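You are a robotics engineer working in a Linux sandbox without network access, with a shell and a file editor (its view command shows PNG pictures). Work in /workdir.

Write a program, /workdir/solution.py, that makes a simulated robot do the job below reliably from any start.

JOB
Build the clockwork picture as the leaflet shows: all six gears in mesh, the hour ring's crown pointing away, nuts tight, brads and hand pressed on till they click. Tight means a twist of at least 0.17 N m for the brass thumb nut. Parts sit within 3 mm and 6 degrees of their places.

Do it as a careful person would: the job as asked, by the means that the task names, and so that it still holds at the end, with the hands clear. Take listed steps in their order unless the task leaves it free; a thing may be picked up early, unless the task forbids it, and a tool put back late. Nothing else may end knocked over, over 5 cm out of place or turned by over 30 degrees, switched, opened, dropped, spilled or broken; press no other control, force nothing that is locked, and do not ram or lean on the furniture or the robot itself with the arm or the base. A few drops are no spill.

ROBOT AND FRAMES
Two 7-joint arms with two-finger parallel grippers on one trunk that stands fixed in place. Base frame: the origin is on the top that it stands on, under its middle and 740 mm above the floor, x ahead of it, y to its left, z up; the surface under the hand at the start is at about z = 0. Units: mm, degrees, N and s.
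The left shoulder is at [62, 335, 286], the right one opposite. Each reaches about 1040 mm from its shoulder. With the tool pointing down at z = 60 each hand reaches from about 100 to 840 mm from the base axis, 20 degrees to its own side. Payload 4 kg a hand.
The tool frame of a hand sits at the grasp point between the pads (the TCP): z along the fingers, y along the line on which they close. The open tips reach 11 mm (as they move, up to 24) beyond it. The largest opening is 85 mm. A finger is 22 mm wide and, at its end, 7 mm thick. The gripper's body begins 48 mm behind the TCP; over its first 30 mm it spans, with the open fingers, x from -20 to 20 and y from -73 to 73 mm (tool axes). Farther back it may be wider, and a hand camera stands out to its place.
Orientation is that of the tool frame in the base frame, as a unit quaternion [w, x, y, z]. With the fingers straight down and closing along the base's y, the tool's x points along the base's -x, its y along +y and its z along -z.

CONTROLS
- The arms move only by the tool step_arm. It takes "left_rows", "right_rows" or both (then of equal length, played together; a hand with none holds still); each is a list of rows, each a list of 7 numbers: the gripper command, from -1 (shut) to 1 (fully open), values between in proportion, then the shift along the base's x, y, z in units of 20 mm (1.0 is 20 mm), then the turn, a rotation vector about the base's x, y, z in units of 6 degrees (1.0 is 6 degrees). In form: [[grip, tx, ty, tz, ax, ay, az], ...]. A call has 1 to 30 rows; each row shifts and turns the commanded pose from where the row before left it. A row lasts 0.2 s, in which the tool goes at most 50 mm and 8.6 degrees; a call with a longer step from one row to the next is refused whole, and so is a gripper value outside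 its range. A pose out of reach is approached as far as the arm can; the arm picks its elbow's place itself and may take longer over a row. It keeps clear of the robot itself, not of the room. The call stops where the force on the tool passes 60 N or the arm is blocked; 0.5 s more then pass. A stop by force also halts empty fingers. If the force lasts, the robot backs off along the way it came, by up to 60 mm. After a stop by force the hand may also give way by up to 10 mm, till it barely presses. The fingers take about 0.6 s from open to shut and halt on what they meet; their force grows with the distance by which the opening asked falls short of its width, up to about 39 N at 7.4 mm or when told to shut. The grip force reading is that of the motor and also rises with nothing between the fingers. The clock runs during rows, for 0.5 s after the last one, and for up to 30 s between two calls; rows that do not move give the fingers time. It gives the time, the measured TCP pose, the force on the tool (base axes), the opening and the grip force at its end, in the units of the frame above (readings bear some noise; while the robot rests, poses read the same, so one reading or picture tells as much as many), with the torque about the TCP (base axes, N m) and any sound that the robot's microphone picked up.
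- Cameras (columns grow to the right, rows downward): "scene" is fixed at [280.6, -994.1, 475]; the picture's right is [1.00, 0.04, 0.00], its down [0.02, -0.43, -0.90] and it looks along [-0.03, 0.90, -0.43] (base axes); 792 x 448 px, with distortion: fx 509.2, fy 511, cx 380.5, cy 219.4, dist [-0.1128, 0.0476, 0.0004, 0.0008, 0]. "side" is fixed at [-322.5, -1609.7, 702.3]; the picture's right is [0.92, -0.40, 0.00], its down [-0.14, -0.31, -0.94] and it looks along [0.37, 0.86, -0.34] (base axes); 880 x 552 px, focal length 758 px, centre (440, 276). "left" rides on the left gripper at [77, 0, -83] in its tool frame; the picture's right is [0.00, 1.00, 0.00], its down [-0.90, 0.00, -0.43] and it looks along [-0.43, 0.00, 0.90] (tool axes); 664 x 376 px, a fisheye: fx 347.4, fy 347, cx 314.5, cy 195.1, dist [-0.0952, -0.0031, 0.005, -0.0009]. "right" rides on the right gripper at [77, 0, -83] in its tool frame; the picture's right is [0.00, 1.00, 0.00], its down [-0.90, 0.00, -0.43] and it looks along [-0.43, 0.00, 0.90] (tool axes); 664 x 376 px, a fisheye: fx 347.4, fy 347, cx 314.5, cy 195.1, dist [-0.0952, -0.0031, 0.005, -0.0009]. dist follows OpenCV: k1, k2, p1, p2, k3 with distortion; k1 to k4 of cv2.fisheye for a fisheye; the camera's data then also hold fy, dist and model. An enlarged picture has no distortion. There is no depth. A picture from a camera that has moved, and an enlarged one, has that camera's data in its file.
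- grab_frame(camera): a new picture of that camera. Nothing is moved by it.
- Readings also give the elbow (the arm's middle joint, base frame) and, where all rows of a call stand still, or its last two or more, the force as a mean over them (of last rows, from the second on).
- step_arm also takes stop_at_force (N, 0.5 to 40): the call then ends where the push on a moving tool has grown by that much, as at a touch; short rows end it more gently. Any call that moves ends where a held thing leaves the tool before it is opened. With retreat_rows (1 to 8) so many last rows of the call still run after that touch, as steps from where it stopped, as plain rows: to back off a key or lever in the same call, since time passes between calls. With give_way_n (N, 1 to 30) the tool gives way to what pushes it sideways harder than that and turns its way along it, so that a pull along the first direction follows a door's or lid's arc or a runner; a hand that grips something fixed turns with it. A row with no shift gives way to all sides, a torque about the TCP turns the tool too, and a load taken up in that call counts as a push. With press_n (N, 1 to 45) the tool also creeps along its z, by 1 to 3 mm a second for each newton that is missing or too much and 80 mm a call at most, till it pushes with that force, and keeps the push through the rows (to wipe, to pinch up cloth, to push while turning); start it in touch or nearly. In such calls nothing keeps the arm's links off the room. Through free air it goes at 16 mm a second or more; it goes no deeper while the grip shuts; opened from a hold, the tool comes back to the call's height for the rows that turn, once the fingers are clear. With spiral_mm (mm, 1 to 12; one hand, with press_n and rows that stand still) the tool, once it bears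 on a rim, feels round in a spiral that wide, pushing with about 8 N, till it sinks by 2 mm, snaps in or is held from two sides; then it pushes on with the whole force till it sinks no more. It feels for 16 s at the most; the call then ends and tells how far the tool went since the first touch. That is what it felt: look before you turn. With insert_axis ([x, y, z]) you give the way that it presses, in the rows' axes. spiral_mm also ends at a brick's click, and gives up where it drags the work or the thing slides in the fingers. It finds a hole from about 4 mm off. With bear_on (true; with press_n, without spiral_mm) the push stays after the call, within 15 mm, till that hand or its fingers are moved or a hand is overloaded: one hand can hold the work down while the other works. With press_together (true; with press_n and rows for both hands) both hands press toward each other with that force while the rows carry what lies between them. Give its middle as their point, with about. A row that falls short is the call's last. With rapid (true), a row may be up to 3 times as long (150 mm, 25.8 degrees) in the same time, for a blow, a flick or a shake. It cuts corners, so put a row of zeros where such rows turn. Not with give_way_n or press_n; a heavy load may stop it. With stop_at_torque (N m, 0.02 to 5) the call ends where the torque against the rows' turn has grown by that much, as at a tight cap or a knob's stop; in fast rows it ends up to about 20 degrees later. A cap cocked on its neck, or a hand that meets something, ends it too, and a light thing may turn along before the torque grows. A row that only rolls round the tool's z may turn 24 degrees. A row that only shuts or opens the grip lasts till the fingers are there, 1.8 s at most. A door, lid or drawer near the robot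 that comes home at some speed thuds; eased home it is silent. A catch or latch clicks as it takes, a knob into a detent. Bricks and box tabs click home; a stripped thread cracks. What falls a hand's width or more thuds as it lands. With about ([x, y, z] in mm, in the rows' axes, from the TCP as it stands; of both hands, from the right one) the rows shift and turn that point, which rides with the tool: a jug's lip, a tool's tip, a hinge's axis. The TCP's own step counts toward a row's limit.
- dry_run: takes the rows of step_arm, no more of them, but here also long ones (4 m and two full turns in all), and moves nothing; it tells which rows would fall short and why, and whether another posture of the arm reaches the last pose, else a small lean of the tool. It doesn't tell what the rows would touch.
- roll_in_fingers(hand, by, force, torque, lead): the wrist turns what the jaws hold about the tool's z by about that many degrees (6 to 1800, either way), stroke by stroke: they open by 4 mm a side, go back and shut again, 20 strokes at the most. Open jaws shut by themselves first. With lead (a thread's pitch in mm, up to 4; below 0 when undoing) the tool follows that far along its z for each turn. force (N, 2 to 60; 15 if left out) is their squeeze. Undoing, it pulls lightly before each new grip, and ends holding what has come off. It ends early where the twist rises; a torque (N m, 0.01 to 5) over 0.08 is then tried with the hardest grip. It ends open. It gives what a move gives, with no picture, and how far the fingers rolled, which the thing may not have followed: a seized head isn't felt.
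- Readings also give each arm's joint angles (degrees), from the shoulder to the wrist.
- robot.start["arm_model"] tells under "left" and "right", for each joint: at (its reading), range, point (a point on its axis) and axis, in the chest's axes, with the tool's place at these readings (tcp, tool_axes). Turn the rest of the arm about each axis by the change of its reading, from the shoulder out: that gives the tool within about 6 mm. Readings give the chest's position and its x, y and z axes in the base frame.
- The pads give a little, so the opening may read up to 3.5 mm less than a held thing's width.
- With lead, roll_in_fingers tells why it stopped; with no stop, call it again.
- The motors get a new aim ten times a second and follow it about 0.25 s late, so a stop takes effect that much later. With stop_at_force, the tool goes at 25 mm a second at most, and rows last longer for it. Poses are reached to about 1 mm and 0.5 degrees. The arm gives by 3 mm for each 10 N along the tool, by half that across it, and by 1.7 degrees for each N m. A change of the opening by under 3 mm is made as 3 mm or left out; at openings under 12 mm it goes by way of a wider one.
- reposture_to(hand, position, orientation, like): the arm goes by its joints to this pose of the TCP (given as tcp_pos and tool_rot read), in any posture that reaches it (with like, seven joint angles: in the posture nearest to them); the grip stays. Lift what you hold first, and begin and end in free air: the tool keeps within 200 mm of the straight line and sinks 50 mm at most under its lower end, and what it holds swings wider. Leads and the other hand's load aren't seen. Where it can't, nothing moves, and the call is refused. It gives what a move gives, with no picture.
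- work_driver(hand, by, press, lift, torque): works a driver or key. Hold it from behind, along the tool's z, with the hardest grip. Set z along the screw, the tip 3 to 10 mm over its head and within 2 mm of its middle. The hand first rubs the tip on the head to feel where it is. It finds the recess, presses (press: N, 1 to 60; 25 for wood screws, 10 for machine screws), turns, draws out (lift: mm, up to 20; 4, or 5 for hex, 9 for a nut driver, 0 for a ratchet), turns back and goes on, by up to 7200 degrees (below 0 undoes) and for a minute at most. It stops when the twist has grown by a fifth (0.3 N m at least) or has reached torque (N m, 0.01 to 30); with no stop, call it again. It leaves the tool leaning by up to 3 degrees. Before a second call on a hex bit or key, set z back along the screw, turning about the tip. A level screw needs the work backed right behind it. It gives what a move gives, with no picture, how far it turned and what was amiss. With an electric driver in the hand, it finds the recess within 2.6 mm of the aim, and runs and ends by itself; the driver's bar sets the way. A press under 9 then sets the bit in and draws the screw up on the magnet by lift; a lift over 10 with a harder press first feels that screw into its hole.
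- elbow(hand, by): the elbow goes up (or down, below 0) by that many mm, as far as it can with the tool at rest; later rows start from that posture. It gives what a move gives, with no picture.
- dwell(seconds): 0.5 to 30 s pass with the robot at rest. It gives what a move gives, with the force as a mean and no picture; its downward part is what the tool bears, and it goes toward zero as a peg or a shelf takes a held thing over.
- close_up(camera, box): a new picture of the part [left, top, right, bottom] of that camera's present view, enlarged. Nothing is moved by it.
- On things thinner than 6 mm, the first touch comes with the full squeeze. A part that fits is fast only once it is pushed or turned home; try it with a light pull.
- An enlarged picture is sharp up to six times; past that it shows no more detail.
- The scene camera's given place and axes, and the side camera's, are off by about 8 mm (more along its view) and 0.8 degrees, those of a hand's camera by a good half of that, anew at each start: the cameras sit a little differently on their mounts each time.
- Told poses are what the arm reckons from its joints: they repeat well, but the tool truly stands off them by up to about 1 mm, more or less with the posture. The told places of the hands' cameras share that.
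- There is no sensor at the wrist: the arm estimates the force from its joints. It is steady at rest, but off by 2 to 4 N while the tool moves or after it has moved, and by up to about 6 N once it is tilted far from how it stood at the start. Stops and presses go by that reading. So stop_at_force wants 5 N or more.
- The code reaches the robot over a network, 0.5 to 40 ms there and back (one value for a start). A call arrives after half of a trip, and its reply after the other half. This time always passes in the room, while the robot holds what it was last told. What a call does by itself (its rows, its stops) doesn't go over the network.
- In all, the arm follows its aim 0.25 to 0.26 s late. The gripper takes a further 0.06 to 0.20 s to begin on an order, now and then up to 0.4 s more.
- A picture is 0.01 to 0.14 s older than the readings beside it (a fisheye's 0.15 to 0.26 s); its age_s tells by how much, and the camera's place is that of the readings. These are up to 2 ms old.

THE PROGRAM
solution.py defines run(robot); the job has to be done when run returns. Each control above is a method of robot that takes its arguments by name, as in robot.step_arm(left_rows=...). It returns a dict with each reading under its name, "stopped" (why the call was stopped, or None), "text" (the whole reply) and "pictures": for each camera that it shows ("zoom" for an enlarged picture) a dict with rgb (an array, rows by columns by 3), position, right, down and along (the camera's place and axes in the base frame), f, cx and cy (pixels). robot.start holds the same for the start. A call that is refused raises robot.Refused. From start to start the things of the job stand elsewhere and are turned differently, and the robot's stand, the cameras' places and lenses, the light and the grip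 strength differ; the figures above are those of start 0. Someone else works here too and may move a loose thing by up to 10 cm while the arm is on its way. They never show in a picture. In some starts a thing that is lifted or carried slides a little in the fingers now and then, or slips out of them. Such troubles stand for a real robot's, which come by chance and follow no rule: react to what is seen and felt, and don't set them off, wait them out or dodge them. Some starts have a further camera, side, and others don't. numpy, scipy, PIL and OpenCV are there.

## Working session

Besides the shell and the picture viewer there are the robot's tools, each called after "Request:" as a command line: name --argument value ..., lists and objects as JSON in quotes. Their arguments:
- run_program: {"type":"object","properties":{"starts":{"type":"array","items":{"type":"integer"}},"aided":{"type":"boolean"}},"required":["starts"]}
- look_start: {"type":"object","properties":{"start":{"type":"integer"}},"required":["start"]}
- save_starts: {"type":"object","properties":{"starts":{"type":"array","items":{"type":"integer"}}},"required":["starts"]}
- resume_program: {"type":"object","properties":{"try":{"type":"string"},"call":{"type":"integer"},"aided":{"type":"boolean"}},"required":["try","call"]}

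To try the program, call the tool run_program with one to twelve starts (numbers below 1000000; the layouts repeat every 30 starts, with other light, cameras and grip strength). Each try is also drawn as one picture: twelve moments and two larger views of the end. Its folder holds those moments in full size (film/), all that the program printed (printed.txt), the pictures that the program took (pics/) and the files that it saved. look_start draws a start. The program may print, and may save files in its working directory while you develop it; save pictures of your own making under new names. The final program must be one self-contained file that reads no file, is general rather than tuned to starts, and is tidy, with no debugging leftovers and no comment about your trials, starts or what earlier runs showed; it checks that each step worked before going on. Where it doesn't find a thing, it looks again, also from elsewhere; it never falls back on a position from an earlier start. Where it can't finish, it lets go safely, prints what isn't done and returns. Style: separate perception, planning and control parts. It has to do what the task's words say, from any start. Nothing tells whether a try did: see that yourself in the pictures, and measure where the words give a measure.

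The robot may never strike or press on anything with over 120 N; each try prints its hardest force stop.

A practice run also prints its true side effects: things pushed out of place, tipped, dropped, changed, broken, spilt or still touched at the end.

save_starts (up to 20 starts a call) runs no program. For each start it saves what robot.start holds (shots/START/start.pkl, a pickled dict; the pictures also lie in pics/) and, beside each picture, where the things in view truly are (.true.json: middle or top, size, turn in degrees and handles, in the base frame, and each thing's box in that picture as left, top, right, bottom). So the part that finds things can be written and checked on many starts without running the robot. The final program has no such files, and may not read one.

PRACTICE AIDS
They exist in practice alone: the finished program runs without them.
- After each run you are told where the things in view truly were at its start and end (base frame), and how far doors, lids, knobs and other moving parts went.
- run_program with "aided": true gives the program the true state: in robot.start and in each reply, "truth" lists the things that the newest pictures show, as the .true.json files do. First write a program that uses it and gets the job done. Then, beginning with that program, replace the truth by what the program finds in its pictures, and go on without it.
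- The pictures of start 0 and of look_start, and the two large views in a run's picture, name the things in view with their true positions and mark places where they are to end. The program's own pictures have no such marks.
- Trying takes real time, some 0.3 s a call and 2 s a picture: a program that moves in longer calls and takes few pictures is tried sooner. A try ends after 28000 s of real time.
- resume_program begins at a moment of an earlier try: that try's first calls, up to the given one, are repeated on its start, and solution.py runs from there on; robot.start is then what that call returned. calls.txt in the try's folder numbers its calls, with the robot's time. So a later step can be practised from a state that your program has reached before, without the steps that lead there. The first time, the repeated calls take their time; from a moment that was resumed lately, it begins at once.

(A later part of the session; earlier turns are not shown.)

Request:
run_program --starts '[2032,2001,2010,2014]'

```text
start 2032: the program ran to its end; ended at 1457 s after 545 calls; force stops 0; side effects: none; picture: runs/069_start2032/film.png
truly, at the start (base frame, mm): largest brass gear middle [472.0, 148.0, 14.0], turned -15.0 degrees; large pewter gear middle [249.0, -419.0, 7.0], turned 132.0 degrees; smallest copper gear middle [400.0, 274.0, 7.0], turned -151.0 degrees; medium brass gear middle [215.0, -226.0, 7.0], turned 176.0 degrees; small pewter gear middle [94.0, -72.0, 7.0], turned -98.0 degrees; broad copper gear middle [270.0, -307.0, 7.0], turned 14.0 degrees; copper spacer middle [211.0, 128.0, 7.0], turned -124.0 degrees; copper spacer middle [247.0, 119.0, 7.0], turned 6.0 degrees; hour ring middle [223.0, 253.0, 12.0],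 turned 6.0 degrees; enamel brad middle [158.0, -192.0, 6.0], turned -159.0 degrees; enamel brad middle [-6.0, -282.0, 6.0], turned -3.0 degrees; enamel brad middle [43.0, -131.0, 6.0], turned 162.0 degrees; enamel brad middle [146.0, -13.0, 6.0], turned -51.0 degrees; enamel brad middle [395.0, 34.0, 6.0], turned -175.0 degrees; brass thumb nut middle [343.0, 128.0, 7.0], turned -76.0 degrees; brass thumb nut middle [93.0, 196.0, 7.0], turned -8.0 degrees
truly, at the end (base frame, mm): largest brass gear middle [265.0, 22.0, 34.0], turned 42.0 degrees; large pewter gear middle [277.0, -35.0, 27.0], turned -161.0 degrees; smallest copper gear middle [242.0, -60.0, 27.0], turned 117.0 degrees; medium brass gear middle [232.0, -96.0, 27.0], turned 160.0 degrees; small pewter gear middle [270.0, -108.0, 27.0], turned -60.0 degrees; broad copper gear middle [297.0, -142.0, 27.0], turned -34.0 degrees; copper spacer middle [318.0, 21.0, 25.0], turned -79.0 degrees; copper spacer middle [212.0, 22.0, 25.0], turned 51.0 degrees; hour ring middle [272.0, 22.0, 34.0], turned -90.0 degrees; enamel brad middle [232.0, -95.0, 40.0], turned -45.0 degrees; enamel brad middle [296.0, -141.0, 40.0], turned 165.0 degrees; enamel brad middle [242.0, -60.0, 40.0], turned 75.0 degrees; enamel brad middle [270.0, -108.0, 40.0], turned 30.0 degrees; enamel brad middle [277.0, -35.0, 40.0], turned -75.0 degrees; brass thumb nut middle [318.0, 22.0, 44.0], turned -16.0 degrees; brass thumb nut middle [212.0, 22.0, 44.0], turned 70.0 degrees
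Setback: the fingers missed the copper spacer
Setback: the copper spacer was not where it had been
The clockwork picture is built.

start 2001: the program ran to its end; ended at 1415 s after 581 calls; force stops 0; side effects: none; picture: runs/069_start2001/film.png
truly, at the start (base frame, mm): largest brass gear middle [220.0, 369.0, 14.0], turned -60.0 degrees; large pewter gear middle [302.0, -84.0, 7.0], turned -163.0 degrees; smallest copper gear middle [748.0, 411.0, 7.0], turned -20.0 degrees; medium brass gear middle [86.0, 201.0, 7.0], turned -136.0 degrees; small pewter gear middle [-8.0, 101.0, 7.0], turned 92.0 degrees; broad copper gear middle [187.0, 98.0, 7.0], turned -113.0 degrees; copper spacer middle [333.0, 448.0, 7.0], turned -145.0 degrees; copper spacer middle [274.0, 469.0, 7.0], turned 126.0 degrees; hour ring middle [542.0, 450.0, 12.0], turned -45.0 degrees; enamel brad middle [153.0, -79.0, 6.0], turned 24.0 degrees; enamel brad middle [59.0, -153.0, 6.0], turned 143.0 degrees; enamel brad middle [127.0, 152.0, 6.0], turned -75.0 degrees; enamel brad middle [60.0, 44.0, 6.0], turned -2.0 degrees; enamel brad middle [653.0, 503.0, 6.0], turned -114.0 degrees; brass thumb nut middle [278.0, 298.0, 7.0], turned 137.0 degrees; brass thumb nut middle [412.0, 578.0, 7.0], turned 32.0 degrees
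truly, at the end (base frame, mm): largest brass gear middle [415.0, 252.0, 34.0], turned 96.0 degrees; large pewter gear middle [383.0, 204.0, 27.0], turned -36.0 degrees; smallest copper gear middle [341.0, 211.0, 27.0], turned 19.0 degrees; medium brass gear middle [309.0, 193.0, 27.0], turned 127.0 degrees; small pewter gear middle [327.0, 158.0, 27.0], turned 91.0 degrees; broad copper gear middle [322.0, 115.0, 27.0], turned 111.0 degrees; copper spacer middle [452.0, 215.0, 25.0], turned -125.0 degrees; copper spacer middle [377.0, 290.0, 25.0], turned 148.0 degrees; hour ring middle [420.0, 248.0, 34.0], turned -135.0 degrees; enamel brad middle [383.0, 204.0, 40.0], turned -180.0 degrees; enamel brad middle [341.0, 211.0, 40.0], turned 60.0 degrees; enamel brad middle [309.0, 193.0, 40.0], turned 150.0 degrees; enamel brad middle [321.0, 115.0, 40.0], turned 105.0 degrees; enamel brad middle [327.0, 157.0, 40.0], turned 105.0 degrees; brass thumb nut middle [377.0, 290.0, 44.0], turned 164.0 degrees; brass thumb nut middle [452.0, 215.0, 44.0], turned 75.0 degrees
Setback: the right arm did not get there: stopped in row 5 (right hand): the held thing left the tool; the commanded pose is now the measured one
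Setback: the left arm did not get there: stopped in row 20 (left hand): the held thing left the tool; the commanded pose is now the measured one
The clockwork picture is built.

start 2010: the program ran to its end; ended at 1342 s after 547 calls; force stops 0; side effects: none; picture: runs/069_start2010/film.png
truly, at the start (base frame, mm): largest brass gear middle [491.0, 263.0, 14.0], turned -48.0 degrees; large pewter gear middle [414.0, -395.0, 7.0], turned -113.0 degrees; smallest copper gear middle [270.0, 344.0, 7.0], turned -70.0 degrees; medium brass gear middle [321.0, -429.0, 7.0], turned -7.0 degrees; small pewter gear middle [483.0, -475.0, 7.0], turned -10.0 degrees; broad copper gear middle [124.0, -430.0, 7.0], turned -154.0 degrees; copper spacer middle [365.0, 150.0, 7.0], turned -83.0 degrees; copper spacer middle [390.0, 238.0, 7.0], turned -120.0 degrees; hour ring middle [268.0, 202.0, 12.0], turned -1.0 degrees; enamel brad middle [243.0, -365.0, 6.0], turned -154.0 degrees; enamel brad middle [107.0, -207.0, 6.0], turned -25.0 degrees; enamel brad middle [300.0, -287.0, 6.0], turned -11.0 degrees; enamel brad middle [195.0, -236.0, 6.0], turned -177.0 degrees; enamel brad middle [419.0, 89.0, 6.0], turned -128.0 degrees; brass thumb nut middle [154.0, -18.0, 7.0], turned -128.0 degrees; brass thumb nut middle [128.0, 163.0, 7.0], turned 22.0 degrees
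truly, at the end (base frame, mm): largest brass gear middle [316.0, -29.0, 34.0], turned 6.0 degrees; large pewter gear middle [328.0, -85.0, 27.0], turned 59.0 degrees; smallest copper gear middle [292.0, -109.0, 27.0], turned 153.0 degrees; medium brass gear middle [283.0, -145.0, 27.0], turned 83.0 degrees; small pewter gear middle [321.0, -158.0, 27.0], turned 28.0 degrees; broad copper gear middle [347.0, -192.0, 27.0], turned -79.0 degrees; copper spacer middle [262.0, -28.0, 25.0], turned -23.0 degrees; copper spacer middle [368.0, -28.0, 25.0], turned 4.0 degrees; hour ring middle [322.0, -28.0, 34.0], turned -90.0 degrees; enamel brad middle [347.0, -191.0, 40.0], turned -45.0 degrees; enamel brad middle [292.0, -110.0, 40.0], turned -150.0 degrees; enamel brad middle [321.0, -158.0, 40.0], turned 105.0 degrees; enamel brad middle [283.0, -145.0, 40.0], turned 135.0 degrees; enamel brad middle [328.0, -85.0, 40.0], turned -45.0 degrees; brass thumb nut middle [368.0, -28.0, 44.0], turned -148.0 degrees; brass thumb nut middle [262.0, -28.0, 44.0], turned -13.0 degrees
The clockwork picture is built.

start 2014: the program ran to its end; ended at 1561 s after 637 calls; force stops 0; side effects: none; picture: runs/069_start2014/film.png
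truly, at the start (base frame, mm): largest brass gear middle [144.0, 25.0, 14.0], turned -136.0 degrees; large pewter gear middle [128.0, -456.0, 7.0], turned -116.0 degrees; smallest copper gear middle [292.0, 184.0, 7.0], turned -169.0 degrees; medium brass gear middle [121.0, -136.0, 7.0], turned -94.0 degrees; small pewter gear middle [316.0, -327.0, 7.0], turned 108.0 degrees; broad copper gear middle [311.0, -218.0, 7.0], turned -31.0 degrees; copper spacer middle [233.0, 199.0, 7.0], turned 161.0 degrees; copper spacer middle [400.0, 352.0, 7.0], turned -95.0 degrees; hour ring middle [265.0, 302.0, 12.0], turned 0.0 degrees; enamel brad middle [300.0, -390.0, 6.0], turned -167.0 degrees; enamel brad middle [164.0, -55.0, 6.0], turned -39.0 degrees; enamel brad middle [460.0, -170.0, 6.0], turned 146.0 degrees; enamel brad middle [447.0, 30.0, 6.0], turned -123.0 degrees; enamel brad middle [169.0, 369.0, 6.0], turned 131.0 degrees; brass thumb nut middle [318.0, 486.0, 7.0], turned 3.0 degrees; brass thumb nut middle [364.0, 198.0, 7.0], turned 39.0 degrees
truly, at the end (base frame, mm): largest brass gear middle [315.0, 72.0, 34.0], turned 126.0 degrees; large pewter gear middle [327.0, 15.0, 27.0], turned -34.0 degrees; smallest copper gear middle [292.0, -9.0, 27.0], turned 177.0 degrees; medium brass gear middle [282.0, -45.0, 27.0], turned -37.0 degrees; small pewter gear middle [320.0, -57.0, 27.0], turned 167.0 degrees; broad copper gear middle [347.0, -91.0, 27.0], turned -43.0 degrees; copper spacer middle [261.0, 73.0, 25.0], turned -154.0 degrees; copper spacer middle [368.0, 72.0, 25.0], turned -18.0 degrees; hour ring middle [321.0, 73.0, 34.0], turned -90.0 degrees; enamel brad middle [320.0, -57.0, 40.0], turned 45.0 degrees; enamel brad middle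 [327.0, 16.0, 40.0], turned 75.0 degrees; enamel brad middle [291.0, -9.0, 40.0], turned 60.0 degrees; enamel brad middle [282.0, -45.0, 40.0], turned -60.0 degrees; enamel brad middle [346.0, -91.0, 40.0], turned 15.0 degrees; brass thumb nut middle [262.0, 72.0, 44.0], turned -11.0 degrees; brass thumb nut middle [368.0, 72.0, 44.0], turned 15.0 degrees
Setback: the right arm did not get there: stopped in row 4 (right hand): the held thing left the tool; the commanded pose is now the measured one
Setback: the left arm did not get there: stopped in row 6 (left hand): the held thing left the tool; the commanded pose is now the measured one
Setback: the left arm did not get there: stopped in row 7 (left hand): the held thing left the tool; the commanded pose is now the measured one
Setback: the fingers missed the enamel brad
Setback: the enamel brad was not where it had been
The clockwork picture is built.
```

```bash
cd /workdir && python dev/ends.py runs/069_start2032 runs/069_start2001 runs/069_start2010 runs/069_start2014; cat dev/ends.py | head -60
```

```text
exec(open('/workdir/dev/tl.py').read())
# last board close-up of each try, flattened at the height of the ring, +x upwards; and the hand's measured bearing
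ims=[]
for run in sys.argv[1:]:
    fs=sorted(glob.glob(f'/workdir/runs/{run}/pics/*zoom.png'),key=lambda f:int(f.split('/')[-1].split('_')[0]))
    wide,near=View(load(fs[-2]),np.eye(4)),View(load(fs[-1]),np.eye(4))
    ray=near.pose[:3,:3]@np.r_[(np.array(near.rgb.shape[1::-1])/2-near.centre)/near.focal,1]
    c=near.eye+ray*(44-near.eye[2])/ray[2]
    gs=[match(near,HAND,upright([*c[:2],z],yaw),40,22) for z in (35,42,49) for yaw in range(0,360,45)]
    fit=max((refine(near,HAND,g,g,(3,3,8,2,2,30)) for g in gs),key=lambda f:f.extent)
    print(run,'hand bearing %.1f lean %.1f quality %.2f'%(yaw_of(fit.pose),lean_of(fit.pose),fit.quality))
    frame=pose_of([*(fit.pose[:2,3]+[0,-70]),37],np.array([[0,-1,0],[-1,0,0],[0,0,-1.]]))
    im=wide.sample(wide.rgb,wide.plane(frame,(135,88),0.55)); cv2.putText(im,run[4:],(4,16),0,0.55,(255,255,0),1); ims.append(im)
while len(ims)%3: ims.append(ims[0]*0)
cv2.imwrite('/workdir/pics/m.png',np.vstack([np.hstack(ims[i:i+3]) for i in range(0,len(ims),3)])[:,:,::-1])Traceback (most recent call last):
  File "/workdir/dev/ends.py", line 6, in <module>
    wide,near=View(load(fs[-2]),np.eye(4)),View(load(fs[-1]),np.eye(4))
                        ~~^^^^
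IndexError: list index out of range
```

```bash
cd /workdir && python dev/ends.py 069_start2032 069_start2001 069_start2010 069_start2014
```

```text
069_start2032 hand bearing 0.4 lean 0.6 quality 0.83
069_start2001 hand bearing -45.2 lean 0.8 quality 0.91
069_start2010 hand bearing -0.3 lean 0.6 quality 0.84
069_start2014 hand bearing -0.3 lean 0.1 quality 0.84
```

View /workdir/pics/m.png

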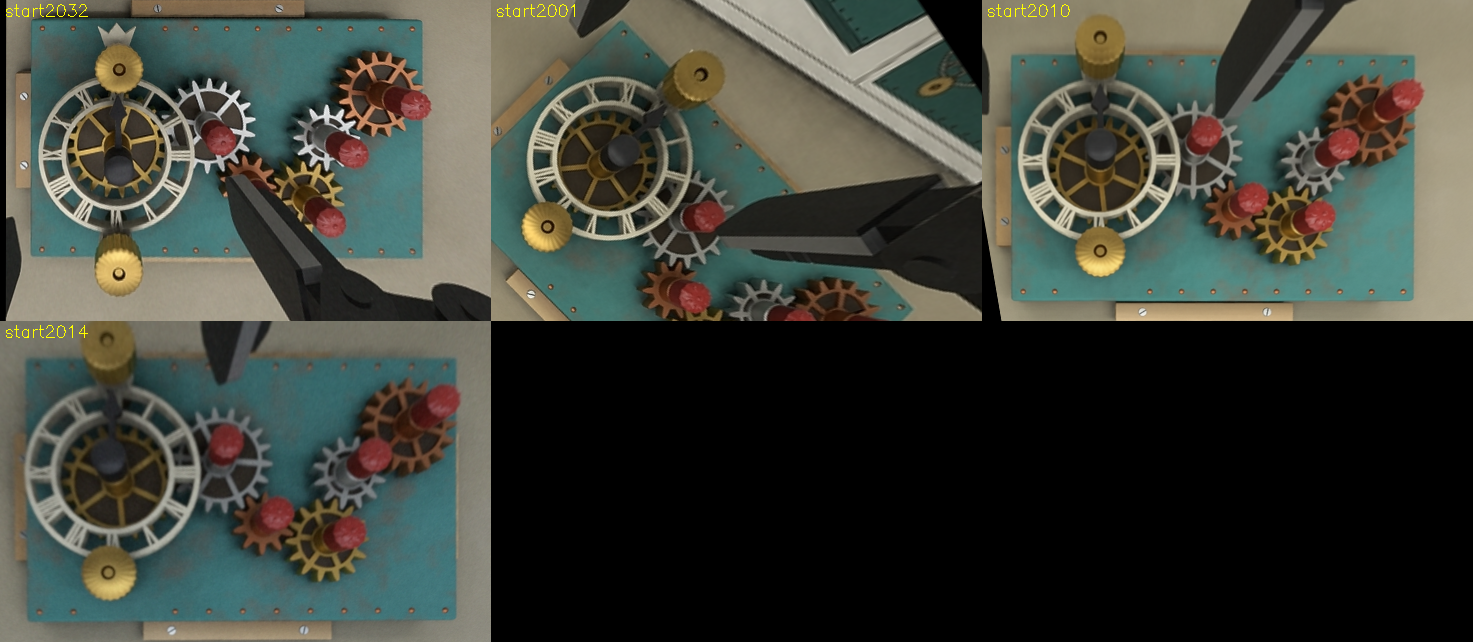

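Request:
run_program --starts '[2018,2023,2025,2039]'

```text
start 2018: the program ran to its end; ended at 1347 s after 536 calls; force stops 0; side effects: none; picture: runs/070_start2018/film.png
truly, at the start (base frame, mm): largest brass gear middle [461.0, 197.0, 14.0], turned 169.0 degrees; large pewter gear middle [79.0, -475.0, 7.0], turned 39.0 degrees; smallest copper gear middle [375.0, 76.0, 7.0], turned 8.0 degrees; medium brass gear middle [66.0, -174.0, 7.0], turned -175.0 degrees; small pewter gear middle [492.0, -380.0, 7.0], turned 39.0 degrees; broad copper gear middle [145.0, -181.0, 7.0], turned -174.0 degrees; copper spacer middle [463.0, -125.0, 7.0], turned 30.0 degrees; copper spacer middle [299.0, 94.0, 7.0], turned 91.0 degrees; hour ring middle [265.0, 202.0, 12.0], turned 0.0 degrees; enamel brad middle [393.0, -469.0, 6.0], turned -142.0 degrees; enamel brad middle [310.0, -380.0, 6.0], turned 11.0 degrees; enamel brad middle [279.0, -321.0, 6.0], turned 143.0 degrees; enamel brad middle [460.0, -544.0, 6.0], turned 89.0 degrees; enamel brad middle [437.0, 7.0, 6.0], turned -100.0 degrees; brass thumb nut middle [382.0, 214.0, 7.0], turned 58.0 degrees; brass thumb nut middle [161.0, 101.0, 7.0], turned -53.0 degrees
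truly, at the end (base frame, mm): largest brass gear middle [315.0, -28.0, 34.0], turned -124.0 degrees; large pewter gear middle [328.0, -85.0, 27.0], turned 141.0 degrees; smallest copper gear middle [292.0, -110.0, 27.0], turned 41.0 degrees; medium brass gear middle [283.0, -145.0, 27.0], turned -18.0 degrees; small pewter gear middle [321.0, -158.0, 27.0], turned -3.0 degrees; broad copper gear middle [347.0, -191.0, 27.0], turned 148.0 degrees; copper spacer middle [263.0, -29.0, 25.0], turned -107.0 degrees; copper spacer middle [368.0, -28.0, 25.0], turned 137.0 degrees; hour ring middle [322.0, -28.0, 34.0], turned -90.0 degrees; enamel brad middle [328.0, -85.0, 40.0], turned 45.0 degrees; enamel brad middle [347.0, -191.0, 40.0], turned 120.0 degrees; enamel brad middle [321.0, -158.0, 40.0], turned -91.0 degrees; enamel brad middle [292.0, -110.0, 40.0], turned -75.0 degrees; enamel brad middle [283.0, -145.0, 40.0], turned -30.0 degrees; brass thumb nut middle [368.0, -28.0, 44.0], turned -15.0 degrees; brass thumb nut middle [262.0, -28.0, 44.0], turned 147.0 degrees
Setback: the fingers missed the enamel brad
Setback: the enamel brad was not where it had been
The clockwork picture is built.

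start 2023: the program ran to its end; ended at 1416 s after 556 calls; force stops 0; side effects: none; picture: runs/070_start2023/film.png
truly, at the start (base frame, mm): largest brass gear middle [229.0, 30.0, 14.0], turned -13.0 degrees; large pewter gear middle [414.0, -474.0, 7.0], turned 1.0 degrees; smallest copper gear middle [451.0, 168.0, 7.0], turned 129.0 degrees; medium brass gear middle [178.0, -460.0, 7.0], turned 58.0 degrees; small pewter gear middle [305.0, -472.0, 7.0], turned -56.0 degrees; broad copper gear middle [198.0, -322.0, 7.0], turned -94.0 degrees; copper spacer middle [424.0, -144.0, 7.0], turned -151.0 degrees; copper spacer middle [327.0, 102.0, 7.0], turned 123.0 degrees; hour ring middle [216.0, 158.0, 12.0], turned 2.0 degrees; enamel brad middle [423.0, -254.0, 6.0], turned 117.0 degrees; enamel brad middle [331.0, -585.0, 6.0], turned 11.0 degrees; enamel brad middle [53.0, -542.0, 6.0], turned -179.0 degrees; enamel brad middle [48.0, -184.0, 6.0], turned 102.0 degrees; enamel brad middle [381.0, 163.0, 6.0], turned -36.0 degrees; brass thumb nut middle [133.0, -195.0, 7.0], turned -54.0 degrees; brass thumb nut middle [138.0, -37.0, 7.0], turned -118.0 degrees
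truly, at the end (base frame, mm): largest brass gear middle [266.0, -78.0, 34.0], turned 72.0 degrees; large pewter gear middle [277.0, -135.0, 27.0], turned 44.0 degrees; smallest copper gear middle [242.0, -159.0, 27.0], turned 36.0 degrees; medium brass gear middle [233.0, -194.0, 27.0], turned -142.0 degrees; small pewter gear middle [271.0, -207.0, 27.0], turned 110.0 degrees; broad copper gear middle [297.0, -241.0, 27.0], turned -140.0 degrees; copper spacer middle [213.0, -77.0, 25.0], turned -13.0 degrees; copper spacer middle [318.0, -78.0, 25.0], turned -87.0 degrees; hour ring middle [272.0, -78.0, 34.0], turned -90.0 degrees; enamel brad middle [233.0, -194.0, 40.0], turned -134.0 degrees; enamel brad middle [271.0, -207.0, 40.0], turned 165.0 degrees; enamel brad middle [297.0, -241.0, 40.0], turned -90.0 degrees; enamel brad middle [242.0, -159.0, 40.0], turned -179.0 degrees; enamel brad middle [277.0, -134.0, 40.0], turned 45.0 degrees; brass thumb nut middle [212.0, -77.0, 44.0], turned -136.0 degrees; brass thumb nut middle [318.0, -78.0, 44.0], turned -44.0 degrees
Setback: the fingers missed the small pewter gear
Setback: the small pewter gear was not where it had been
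The clockwork picture is built.

start 2025: the program ran to its end; ended at 1601 s after 650 calls; force stops 0; side effects: none; picture: runs/070_start2025/film.png
truly, at the start (base frame, mm): largest brass gear middle [398.0, 213.0, 14.0], turned 107.0 degrees; large pewter gear middle [116.0, -465.0, 7.0], turned -59.0 degrees; smallest copper gear middle [501.0, 49.0, 7.0], turned 46.0 degrees; medium brass gear middle [251.0, -645.0, 7.0], turned -173.0 degrees; small pewter gear middle [532.0, -513.0, 7.0], turned 147.0 degrees; broad copper gear middle [379.0, -590.0, 7.0], turned 86.0 degrees; copper spacer middle [157.0, -149.0, 7.0], turned -89.0 degrees; copper spacer middle [146.0, -53.0, 7.0], turned 77.0 degrees; hour ring middle [265.0, 102.0, 12.0], turned 0.0 degrees; enamel brad middle [167.0, -592.0, 6.0], turned 137.0 degrees; enamel brad middle [312.0, -477.0, 6.0], turned 114.0 degrees; enamel brad middle [353.0, -522.0, 6.0], turned 159.0 degrees; enamel brad middle [189.0, -419.0, 6.0], turned -30.0 degrees; enamel brad middle [286.0, 225.0, 6.0], turned 157.0 degrees; brass thumb nut middle [208.0, -114.0, 7.0], turned -87.0 degrees; brass thumb nut middle [136.0, 146.0, 7.0], turned -97.0 degrees
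truly, at the end (base frame, mm): largest brass gear middle [316.0, -127.0, 34.0], turned -177.0 degrees; large pewter gear middle [328.0, -185.0, 27.0], turned 42.0 degrees; smallest copper gear middle [292.0, -209.0, 27.0], turned 40.0 degrees; medium brass gear middle [283.0, -245.0, 27.0], turned 138.0 degrees; small pewter gear middle [321.0, -257.0, 27.0], turned -155.0 degrees; broad copper gear middle [347.0, -291.0, 27.0], turned 148.0 degrees; copper spacer middle [263.0, -128.0, 25.0], turned 61.0 degrees; copper spacer middle [368.0, -128.0, 25.0], turned -133.0 degrees; hour ring middle [322.0, -127.0, 34.0], turned -90.0 degrees; enamel brad middle [283.0, -244.0, 40.0], turned 0.0 degrees; enamel brad middle [292.0, -209.0, 40.0], turned -165.0 degrees; enamel brad middle [328.0, -184.0, 40.0], turned -30.0 degrees; enamel brad middle [347.0, -291.0, 40.0], turned 15.0 degrees; enamel brad middle [321.0, -257.0, 40.0], turned -150.0 degrees; brass thumb nut middle [263.0, -127.0, 44.0], turned -150.0 degrees; brass thumb nut middle [369.0, -128.0, 44.0], turned 139.0 degrees
Setback: the right arm did not get there: stopped in row 6 (right hand): the held thing left the tool; the commanded pose is now the measured one
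Setback: the right arm did not get there: stopped in row 5 (right hand): the held thing left the tool; the commanded pose is now the measured one
The clockwork picture is built.

start 2039: the program ran to its end; ended at 1344 s after 564 calls; force stops 0; side effects: none; picture: runs/070_start2039/film.png
truly, at the start (base frame, mm): largest brass gear middle [225.0, -42.0, 14.0], turned -152.0 degrees; large pewter gear middle [421.0, -642.0, 7.0], turned -178.0 degrees; smallest copper gear middle [42.0, 71.0, 7.0], turned -50.0 degrees; medium brass gear middle [556.0, -748.0, 7.0], turned 48.0 degrees; small pewter gear middle [797.0, -318.0, 7.0], turned 149.0 degrees; broad copper gear middle [254.0, -402.0, 7.0], turned -115.0 degrees; copper spacer middle [228.0, -289.0, 7.0], turned -10.0 degrees; copper spacer middle [247.0, -138.0, 7.0], turned 5.0 degrees; hour ring middle [116.0, -94.0, 12.0], turned 45.0 degrees; enamel brad middle [553.0, -284.0, 6.0], turned -17.0 degrees; enamel brad middle [320.0, -494.0, 6.0], turned -174.0 degrees; enamel brad middle [502.0, -506.0, 6.0], turned -19.0 degrees; enamel brad middle [659.0, -382.0, 6.0], turned -56.0 degrees; enamel brad middle [129.0, 23.0, 6.0], turned 166.0 degrees; brass thumb nut middle [197.0, 125.0, 7.0], turned 168.0 degrees; brass thumb nut middle [142.0, 72.0, 7.0], turned -156.0 degrees
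truly, at the end (base frame, mm): largest brass gear middle [313.0, -221.0, 34.0], turned -39.0 degrees; large pewter gear middle [361.0, -253.0, 27.0], turned -78.0 degrees; smallest copper gear middle [354.0, -295.0, 27.0], turned -123.0 degrees; medium brass gear middle [372.0, -327.0, 27.0], turned 99.0 degrees; small pewter gear middle [408.0, -309.0, 27.0], turned -43.0 degrees; broad copper gear middle [450.0, -314.0, 27.0], turned -14.0 degrees; copper spacer middle [275.0, -259.0, 25.0], turned 20.0 degrees; copper spacer middle [350.0, -184.0, 25.0], turned -101.0 degrees; hour ring middle [317.0, -217.0, 34.0], turned -45.0 degrees; enamel brad middle [372.0, -327.0, 40.0], turned 90.0 degrees; enamel brad middle [361.0, -253.0, 40.0], turned -120.0 degrees; enamel brad middle [354.0, -295.0, 40.0], turned 135.0 degrees; enamel brad middle [408.0, -309.0, 40.0], turned 60.0 degrees; enamel brad middle [450.0, -314.0, 40.0], turned 15.0 degrees; brass thumb nut middle [275.0, -259.0, 44.0], turned 136.0 degrees; brass thumb nut middle [350.0, -184.0, 44.0], turned -104.0 degrees
Setback: the fingers missed the large pewter gear
Setback: the large pewter gear was not where it had been
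Setback: the right arm did not get there: stopped in row 6 (right hand): the held thing left the tool; the commanded pose is now the measured one
The clockwork picture is built.
```

```bash
cd /workdir && python dev/ends.py 070_start2018 070_start2023 070_start2025 070_start2039
```

```text
070_start2018 hand bearing -0.2 lean 0.8 quality 0.87
070_start2023 hand bearing 0.5 lean 0.6 quality 0.88
070_start2025 hand bearing -1.5 lean 0.2 quality 0.83
070_start2039 hand bearing 44.5 lean 0.3 quality 0.87
```

View /workdir/pics/m.png

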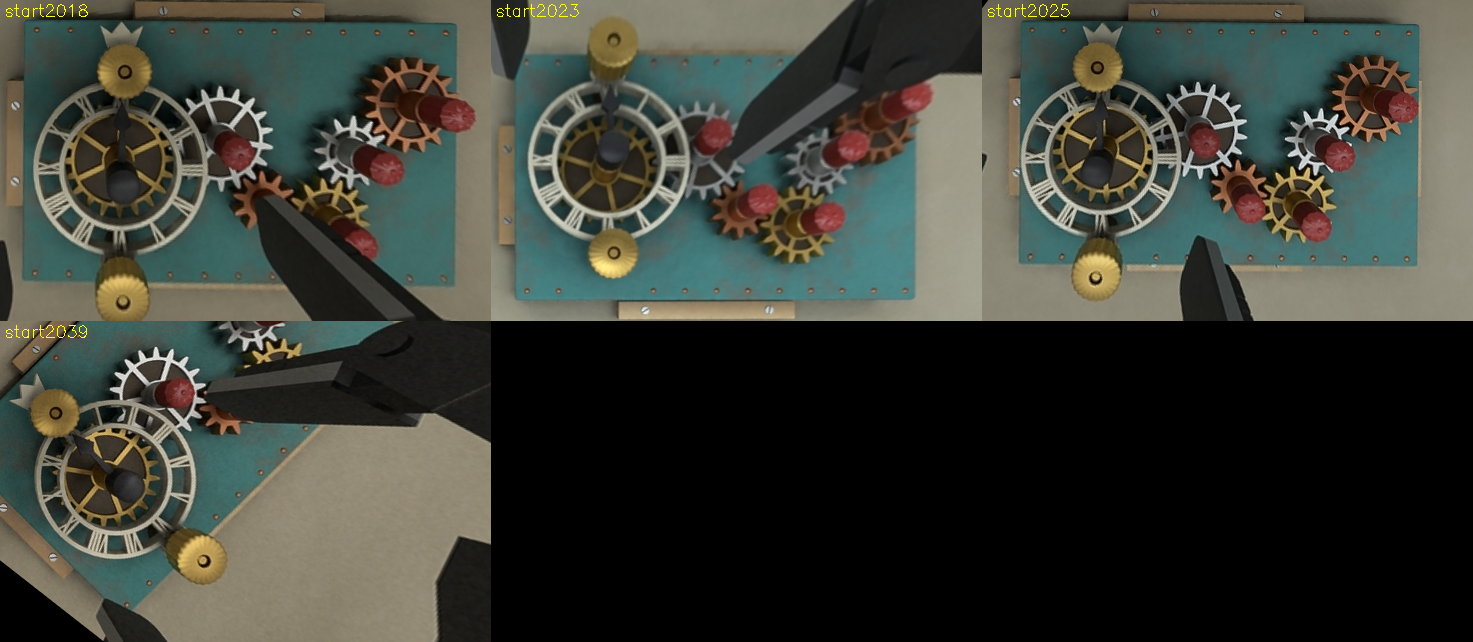

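Request:
run_program --starts '[2027,2034,2036,2021]'

```text
start 2027: the program ran to its end; ended at 1546 s after 603 calls; force stops 0; side effects: none; picture: runs/071_start2027/film.png
truly, at the start (base frame, mm): largest brass gear middle [281.0, 234.0, 14.0], turned -38.0 degrees; large pewter gear middle [1.0, -198.0, 7.0], turned -170.0 degrees; smallest copper gear middle [96.0, 452.0, 7.0], turned -85.0 degrees; medium brass gear middle [28.0, -95.0, 7.0], turned 154.0 degrees; small pewter gear middle [103.0, -428.0, 7.0], turned -163.0 degrees; broad copper gear middle [283.0, -199.0, 7.0], turned 162.0 degrees; copper spacer middle [186.0, 164.0, 7.0], turned 74.0 degrees; copper spacer middle [85.0, 186.0, 7.0], turned 40.0 degrees; hour ring middle [165.0, 302.0, 12.0], turned 0.0 degrees; enamel brad middle [83.0, -37.0, 6.0], turned -107.0 degrees; enamel brad middle [199.0, -209.0, 6.0], turned -159.0 degrees; enamel brad middle [330.0, 7.0, 6.0], turned 177.0 degrees; enamel brad middle [262.0, -414.0, 6.0], turned -172.0 degrees; enamel brad middle [408.0, 337.0, 6.0], turned -155.0 degrees; brass thumb nut middle [385.0, 288.0, 7.0], turned -36.0 degrees; brass thumb nut middle [35.0, 136.0, 7.0], turned 6.0 degrees
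truly, at the end (base frame, mm): largest brass gear middle [214.0, 73.0, 34.0], turned -111.0 degrees; large pewter gear middle [227.0, 16.0, 27.0], turned 128.0 degrees; smallest copper gear middle [191.0, -9.0, 27.0], turned -151.0 degrees; medium brass gear middle [182.0, -45.0, 27.0], turned -163.0 degrees; small pewter gear middle [220.0, -57.0, 27.0], turned -74.0 degrees; broad copper gear middle [246.0, -91.0, 27.0], turned 178.0 degrees; copper spacer middle [267.0, 72.0, 25.0], turned -13.0 degrees; copper spacer middle [161.0, 73.0, 25.0], turned -140.0 degrees; hour ring middle [220.0, 73.0, 34.0], turned -90.0 degrees; enamel brad middle [246.0, -90.0, 40.0], turned -30.0 degrees; enamel brad middle [182.0, -44.0, 40.0], turned -45.0 degrees; enamel brad middle [191.0, -9.0, 40.0], turned -105.0 degrees; enamel brad middle [220.0, -57.0, 40.0], turned -60.0 degrees; enamel brad middle [226.0, 16.0, 40.0], turned 135.0 degrees; brass thumb nut middle [267.0, 73.0, 44.0], turned -162.0 degrees; brass thumb nut middle [161.0, 73.0, 44.0], turned -142.0 degrees
The clockwork picture is built.

start 2034: the program ran to its end; ended at 1494 s after 615 calls; force stops 0; side effects: none; picture: runs/071_start2034/film.png
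truly, at the start (base frame, mm): largest brass gear middle [280.0, 309.0, 14.0], turned -75.0 degrees; large pewter gear middle [184.0, -406.0, 7.0], turned 7.0 degrees; smallest copper gear middle [62.0, 167.0, 7.0], turned 165.0 degrees; medium brass gear middle [3.0, -244.0, 7.0], turned 27.0 degrees; small pewter gear middle [346.0, 178.0, 7.0], turned -41.0 degrees; broad copper gear middle [470.0, -178.0, 7.0], turned 167.0 degrees; copper spacer middle [108.0, 169.0, 7.0], turned -80.0 degrees; copper spacer middle [249.0, 556.0, 7.0], turned -179.0 degrees; hour ring middle [165.0, 402.0, 12.0], turned 0.0 degrees; enamel brad middle [246.0, -112.0, 6.0], turned 75.0 degrees; enamel brad middle [198.0, -154.0, 6.0], turned 95.0 degrees; enamel brad middle [14.0, -103.0, 6.0], turned -1.0 degrees; enamel brad middle [353.0, 85.0, 6.0], turned -76.0 degrees; enamel brad middle [362.0, 492.0, 6.0], turned 1.0 degrees; brass thumb nut middle [305.0, 453.0, 7.0], turned -157.0 degrees; brass thumb nut middle [293.0, 403.0, 7.0], turned 16.0 degrees
truly, at the end (base frame, mm): largest brass gear middle [215.0, 172.0, 34.0], turned 165.0 degrees; large pewter gear middle [227.0, 115.0, 27.0], turned 141.0 degrees; smallest copper gear middle [192.0, 91.0, 27.0], turned 38.0 degrees; medium brass gear middle [182.0, 55.0, 27.0], turned 116.0 degrees; small pewter gear middle [220.0, 42.0, 27.0], turned -40.0 degrees; broad copper gear middle [247.0, 9.0, 27.0], turned -74.0 degrees; copper spacer middle [268.0, 171.0, 25.0], turned -58.0 degrees; copper spacer middle [162.0, 172.0, 25.0], turned -85.0 degrees; hour ring middle [222.0, 172.0, 34.0], turned -90.0 degrees; enamel brad middle [182.0, 55.0, 40.0], turned -165.0 degrees; enamel brad middle [220.0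, 43.0, 40.0], turned -165.0 degrees; enamel brad middle [246.0, 9.0, 40.0], turned -15.0 degrees; enamel brad middle [227.0, 115.0, 40.0], turned 45.0 degrees; enamel brad middle [192.0, 91.0, 40.0], turned -105.0 degrees; brass thumb nut middle [268.0, 172.0, 44.0], turned 124.0 degrees; brass thumb nut middle [162.0, 172.0, 44.0], turned 167.0 degrees
Setback: the fingers missed the largest brass gear
Setback: the largest brass gear was not where it had been
Setback: the hour ring has moved
The clockwork picture is built.

start 2036: the program ran to its end; ended at 1384 s after 550 calls; force stops 0; side effects: none; picture: runs/071_start2036/film.png
truly, at the start (base frame, mm): largest brass gear middle [479.0, 279.0, 14.0], turned 81.0 degrees; large pewter gear middle [154.0, -248.0, 7.0], turned -135.0 degrees; smallest copper gear middle [202.0, 189.0, 7.0], turned 36.0 degrees; medium brass gear middle [431.0, -215.0, 7.0], turned 86.0 degrees; small pewter gear middle [146.0, -42.0, 7.0], turned 65.0 degrees; broad copper gear middle [252.0, -243.0, 7.0], turned -105.0 degrees; copper spacer middle [443.0, 114.0, 7.0], turned -174.0 degrees; copper spacer middle [151.0, 110.0, 7.0], turned 117.0 degrees; hour ring middle [265.0, 302.0, 12.0], turned 0.0 degrees; enamel brad middle [424.0, -279.0, 6.0], turned -45.0 degrees; enamel brad middle [344.0, -236.0, 6.0], turned -123.0 degrees; enamel brad middle [418.0, -367.0, 6.0], turned 74.0 degrees; enamel brad middle [52.0, -225.0, 6.0], turned 52.0 degrees; enamel brad middle [435.0, 435.0, 6.0], turned -9.0 degrees; brass thumb nut middle [430.0, -63.0, 7.0], turned -92.0 degrees; brass thumb nut middle [401.0, 307.0, 7.0], turned -13.0 degrees
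truly, at the end (base frame, mm): largest brass gear middle [315.0, 71.0, 34.0], turned 148.0 degrees; large pewter gear middle [327.0, 15.0, 27.0], turned -139.0 degrees; smallest copper gear middle [292.0, -9.0, 27.0], turned -103.0 degrees; medium brass gear middle [282.0, -45.0, 27.0], turned -145.0 degrees; small pewter gear middle [320.0, -58.0, 27.0], turned -125.0 degrees; broad copper gear middle [346.0, -92.0, 27.0], turned -53.0 degrees; copper spacer middle [368.0, 71.0, 25.0], turned -53.0 degrees; copper spacer middle [261.0, 72.0, 25.0], turned -63.0 degrees; hour ring middle [322.0, 72.0, 34.0], turned -90.0 degrees; enamel brad middle [292.0, -10.0, 40.0], turned -60.0 degrees; enamel brad middle [320.0, -58.0, 40.0], turned -45.0 degrees; enamel brad middle [327.0, 15.0, 40.0], turned -135.0 degrees; enamel brad middle [346.0, -91.0, 40.0], turned -60.0 degrees; enamel brad middle [282.0, -45.0, 40.0], turned -60.0 degrees; brass thumb nut middle [262.0, 72.0, 44.0], turned -26.0 degrees; brass thumb nut middle [368.0, 72.0, 44.0], turned 32.0 degrees
Setback: the left arm did not get there: stopped in row 15 (left hand): the held thing left the tool; the commanded pose is now the measured one
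Setback: the fingers missed the smallest copper gear
Setback: the smallest copper gear was not where it had been
The clockwork picture is built.

start 2021: the program ran to its end; ended at 1665 s after 696 calls; force stops 0; side effects: none; picture: runs/071_start2021/film.png
truly, at the start (base frame, mm): largest brass gear middle [159.0, 421.0, 14.0], turned -161.0 degrees; large pewter gear middle [259.0, -240.0, 7.0], turned -116.0 degrees; smallest copper gear middle [159.0, 279.0, 7.0], turned 6.0 degrees; medium brass gear middle [157.0, -44.0, 7.0], turned 88.0 degrees; small pewter gear middle [395.0, -361.0, 7.0], turned -139.0 degrees; broad copper gear middle [151.0, -151.0, 7.0], turned 125.0 degrees; copper spacer middle [375.0, -163.0, 7.0], turned 158.0 degrees; copper spacer middle [138.0, 95.0, 7.0], turned -40.0 degrees; hour ring middle [265.0, 302.0, 12.0], turned 0.0 degrees; enamel brad middle [598.0, -338.0, 6.0], turned -94.0 degrees; enamel brad middle [229.0, -342.0, 6.0], turned 46.0 degrees; enamel brad middle [424.0, -265.0, 6.0], turned 113.0 degrees; enamel brad middle [245.0, -409.0, 6.0], turned -142.0 degrees; enamel brad middle [254.0, 172.0, 6.0], turned -45.0 degrees; brass thumb nut middle [369.0, 376.0, 7.0], turned -87.0 degrees; brass thumb nut middle [480.0, 430.0, 7.0], turned -100.0 degrees
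truly, at the end (base frame, mm): largest brass gear middle [316.0, 73.0, 34.0], turned 78.0 degrees; large pewter gear middle [328.0, 16.0, 27.0], turned 37.0 degrees; smallest copper gear middle [293.0, -8.0, 27.0], turned 45.0 degrees; medium brass gear middle [283.0, -44.0, 27.0], turned 83.0 degrees; small pewter gear middle [321.0, -56.0, 27.0], turned -1.0 degrees; broad copper gear middle [347.0, -91.0, 27.0], turned -147.0 degrees; copper spacer middle [369.0, 73.0, 25.0], turned -126.0 degrees; copper spacer middle [263.0, 73.0, 25.0], turned -113.0 degrees; hour ring middle [323.0, 73.0, 34.0], turned -90.0 degrees; enamel brad middle [292.0, -9.0, 40.0], turned 15.0 degrees; enamel brad middle [321.0, -57.0, 40.0], turned 150.0 degrees; enamel brad middle [328.0, 16.0, 40.0], turned -91.0 degrees; enamel brad middle [347.0, -91.0, 40.0], turned 15.0 degrees; enamel brad middle [283.0, -44.0, 40.0], turned -136.0 degrees; brass thumb nut middle [263.0, 73.0, 44.0], turned 5.0 degrees; brass thumb nut middle [369.0, 72.0, 44.0], turned -44.0 degrees
Setback: the right arm did not get there: stopped in row 5 (right hand): the held thing left the tool; the commanded pose is now the measured one
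Setback: the right arm did not get there: stopped in row 4 (right hand): the held thing left the tool; the commanded pose is now the measured one
Setback: the right arm did not get there: stopped in row 6 (right hand): the held thing left the tool; the commanded pose is now the measured one
Setback: the left arm did not get there: stopped in row 7 (left hand): the held thing left the tool; the commanded pose is now the measured one
Setback: the left arm did not get there: stopped in row 4 (left hand): the held thing left the tool; the commanded pose is now the measured one
Setback: the left arm did not get there: stopped in row 5 (left hand): the held thing left the tool; the commanded pose is now the measured one
Setback: the left arm did not get there: stopped in row 5 (left hand): the held thing left the tool; the commanded pose is now the measured one
The clockwork picture is built.
```

```bash
cd /workdir && python dev/ends.py 071_start2027 071_start2034 071_start2036 071_start2021; for r in runs/069_* runs/070_* runs/071_*; do echo $r slips $(grep -c "left the tool" $r/printed.txt) bumps $(grep -c -i "bump" $r/printed.txt) clicks $(grep -c -i click $r/calls.txt) thuds $(grep -c -i thud $r/calls.txt); done; ls runs/071_start2021; head -5 runs/071_start2021/calls.txt | cut -c1-300
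```

```text
071_start2027 hand bearing 0.8 lean 0.8 quality 0.90
071_start2034 hand bearing 0.1 lean 0.9 quality 0.87
071_start2036 hand bearing 1.5 lean 0.3 quality 0.81
071_start2021 hand bearing 0.4 lean 0.8 quality 0.89
runs/069_start2001 slips 2 bumps 0 clicks 0 thuds 0
runs/069_start2010 slips 0 bumps 0 clicks 0 thuds 0
runs/069_start2014 slips 3 bumps 0 clicks 0 thuds 0
runs/069_start2032 slips 0 bumps 0 clicks 0 thuds 0
runs/070_start2018 slips 0 bumps 0 clicks 0 thuds 0
runs/070_start2023 slips 0 bumps 0 clicks 0 thuds 0
runs/070_start2025 slips 2 bumps 0 clicks 0 thuds 0
runs/070_start2039 slips 1 bumps 0 clicks 0 thuds 0
runs/071_start2021 slips 7 bumps 0 clicks 0 thuds 0
runs/071_start2027 slips 0 bumps 0 clicks 0 thuds 0
runs/071_start2034 slips 0 bumps 0 clicks 0 thuds 0
runs/071_start2036 slips 1 bumps 0 clicks 0 thuds 0
calls.txt
film
film.png
pics
printed.txt
solution.py
1 0.1 s grab_frame
2 0.1 s grab_frame
3 0.1 s grab_frame
4 0.2 s grab_frame
5 0.2 s grab_frame
```

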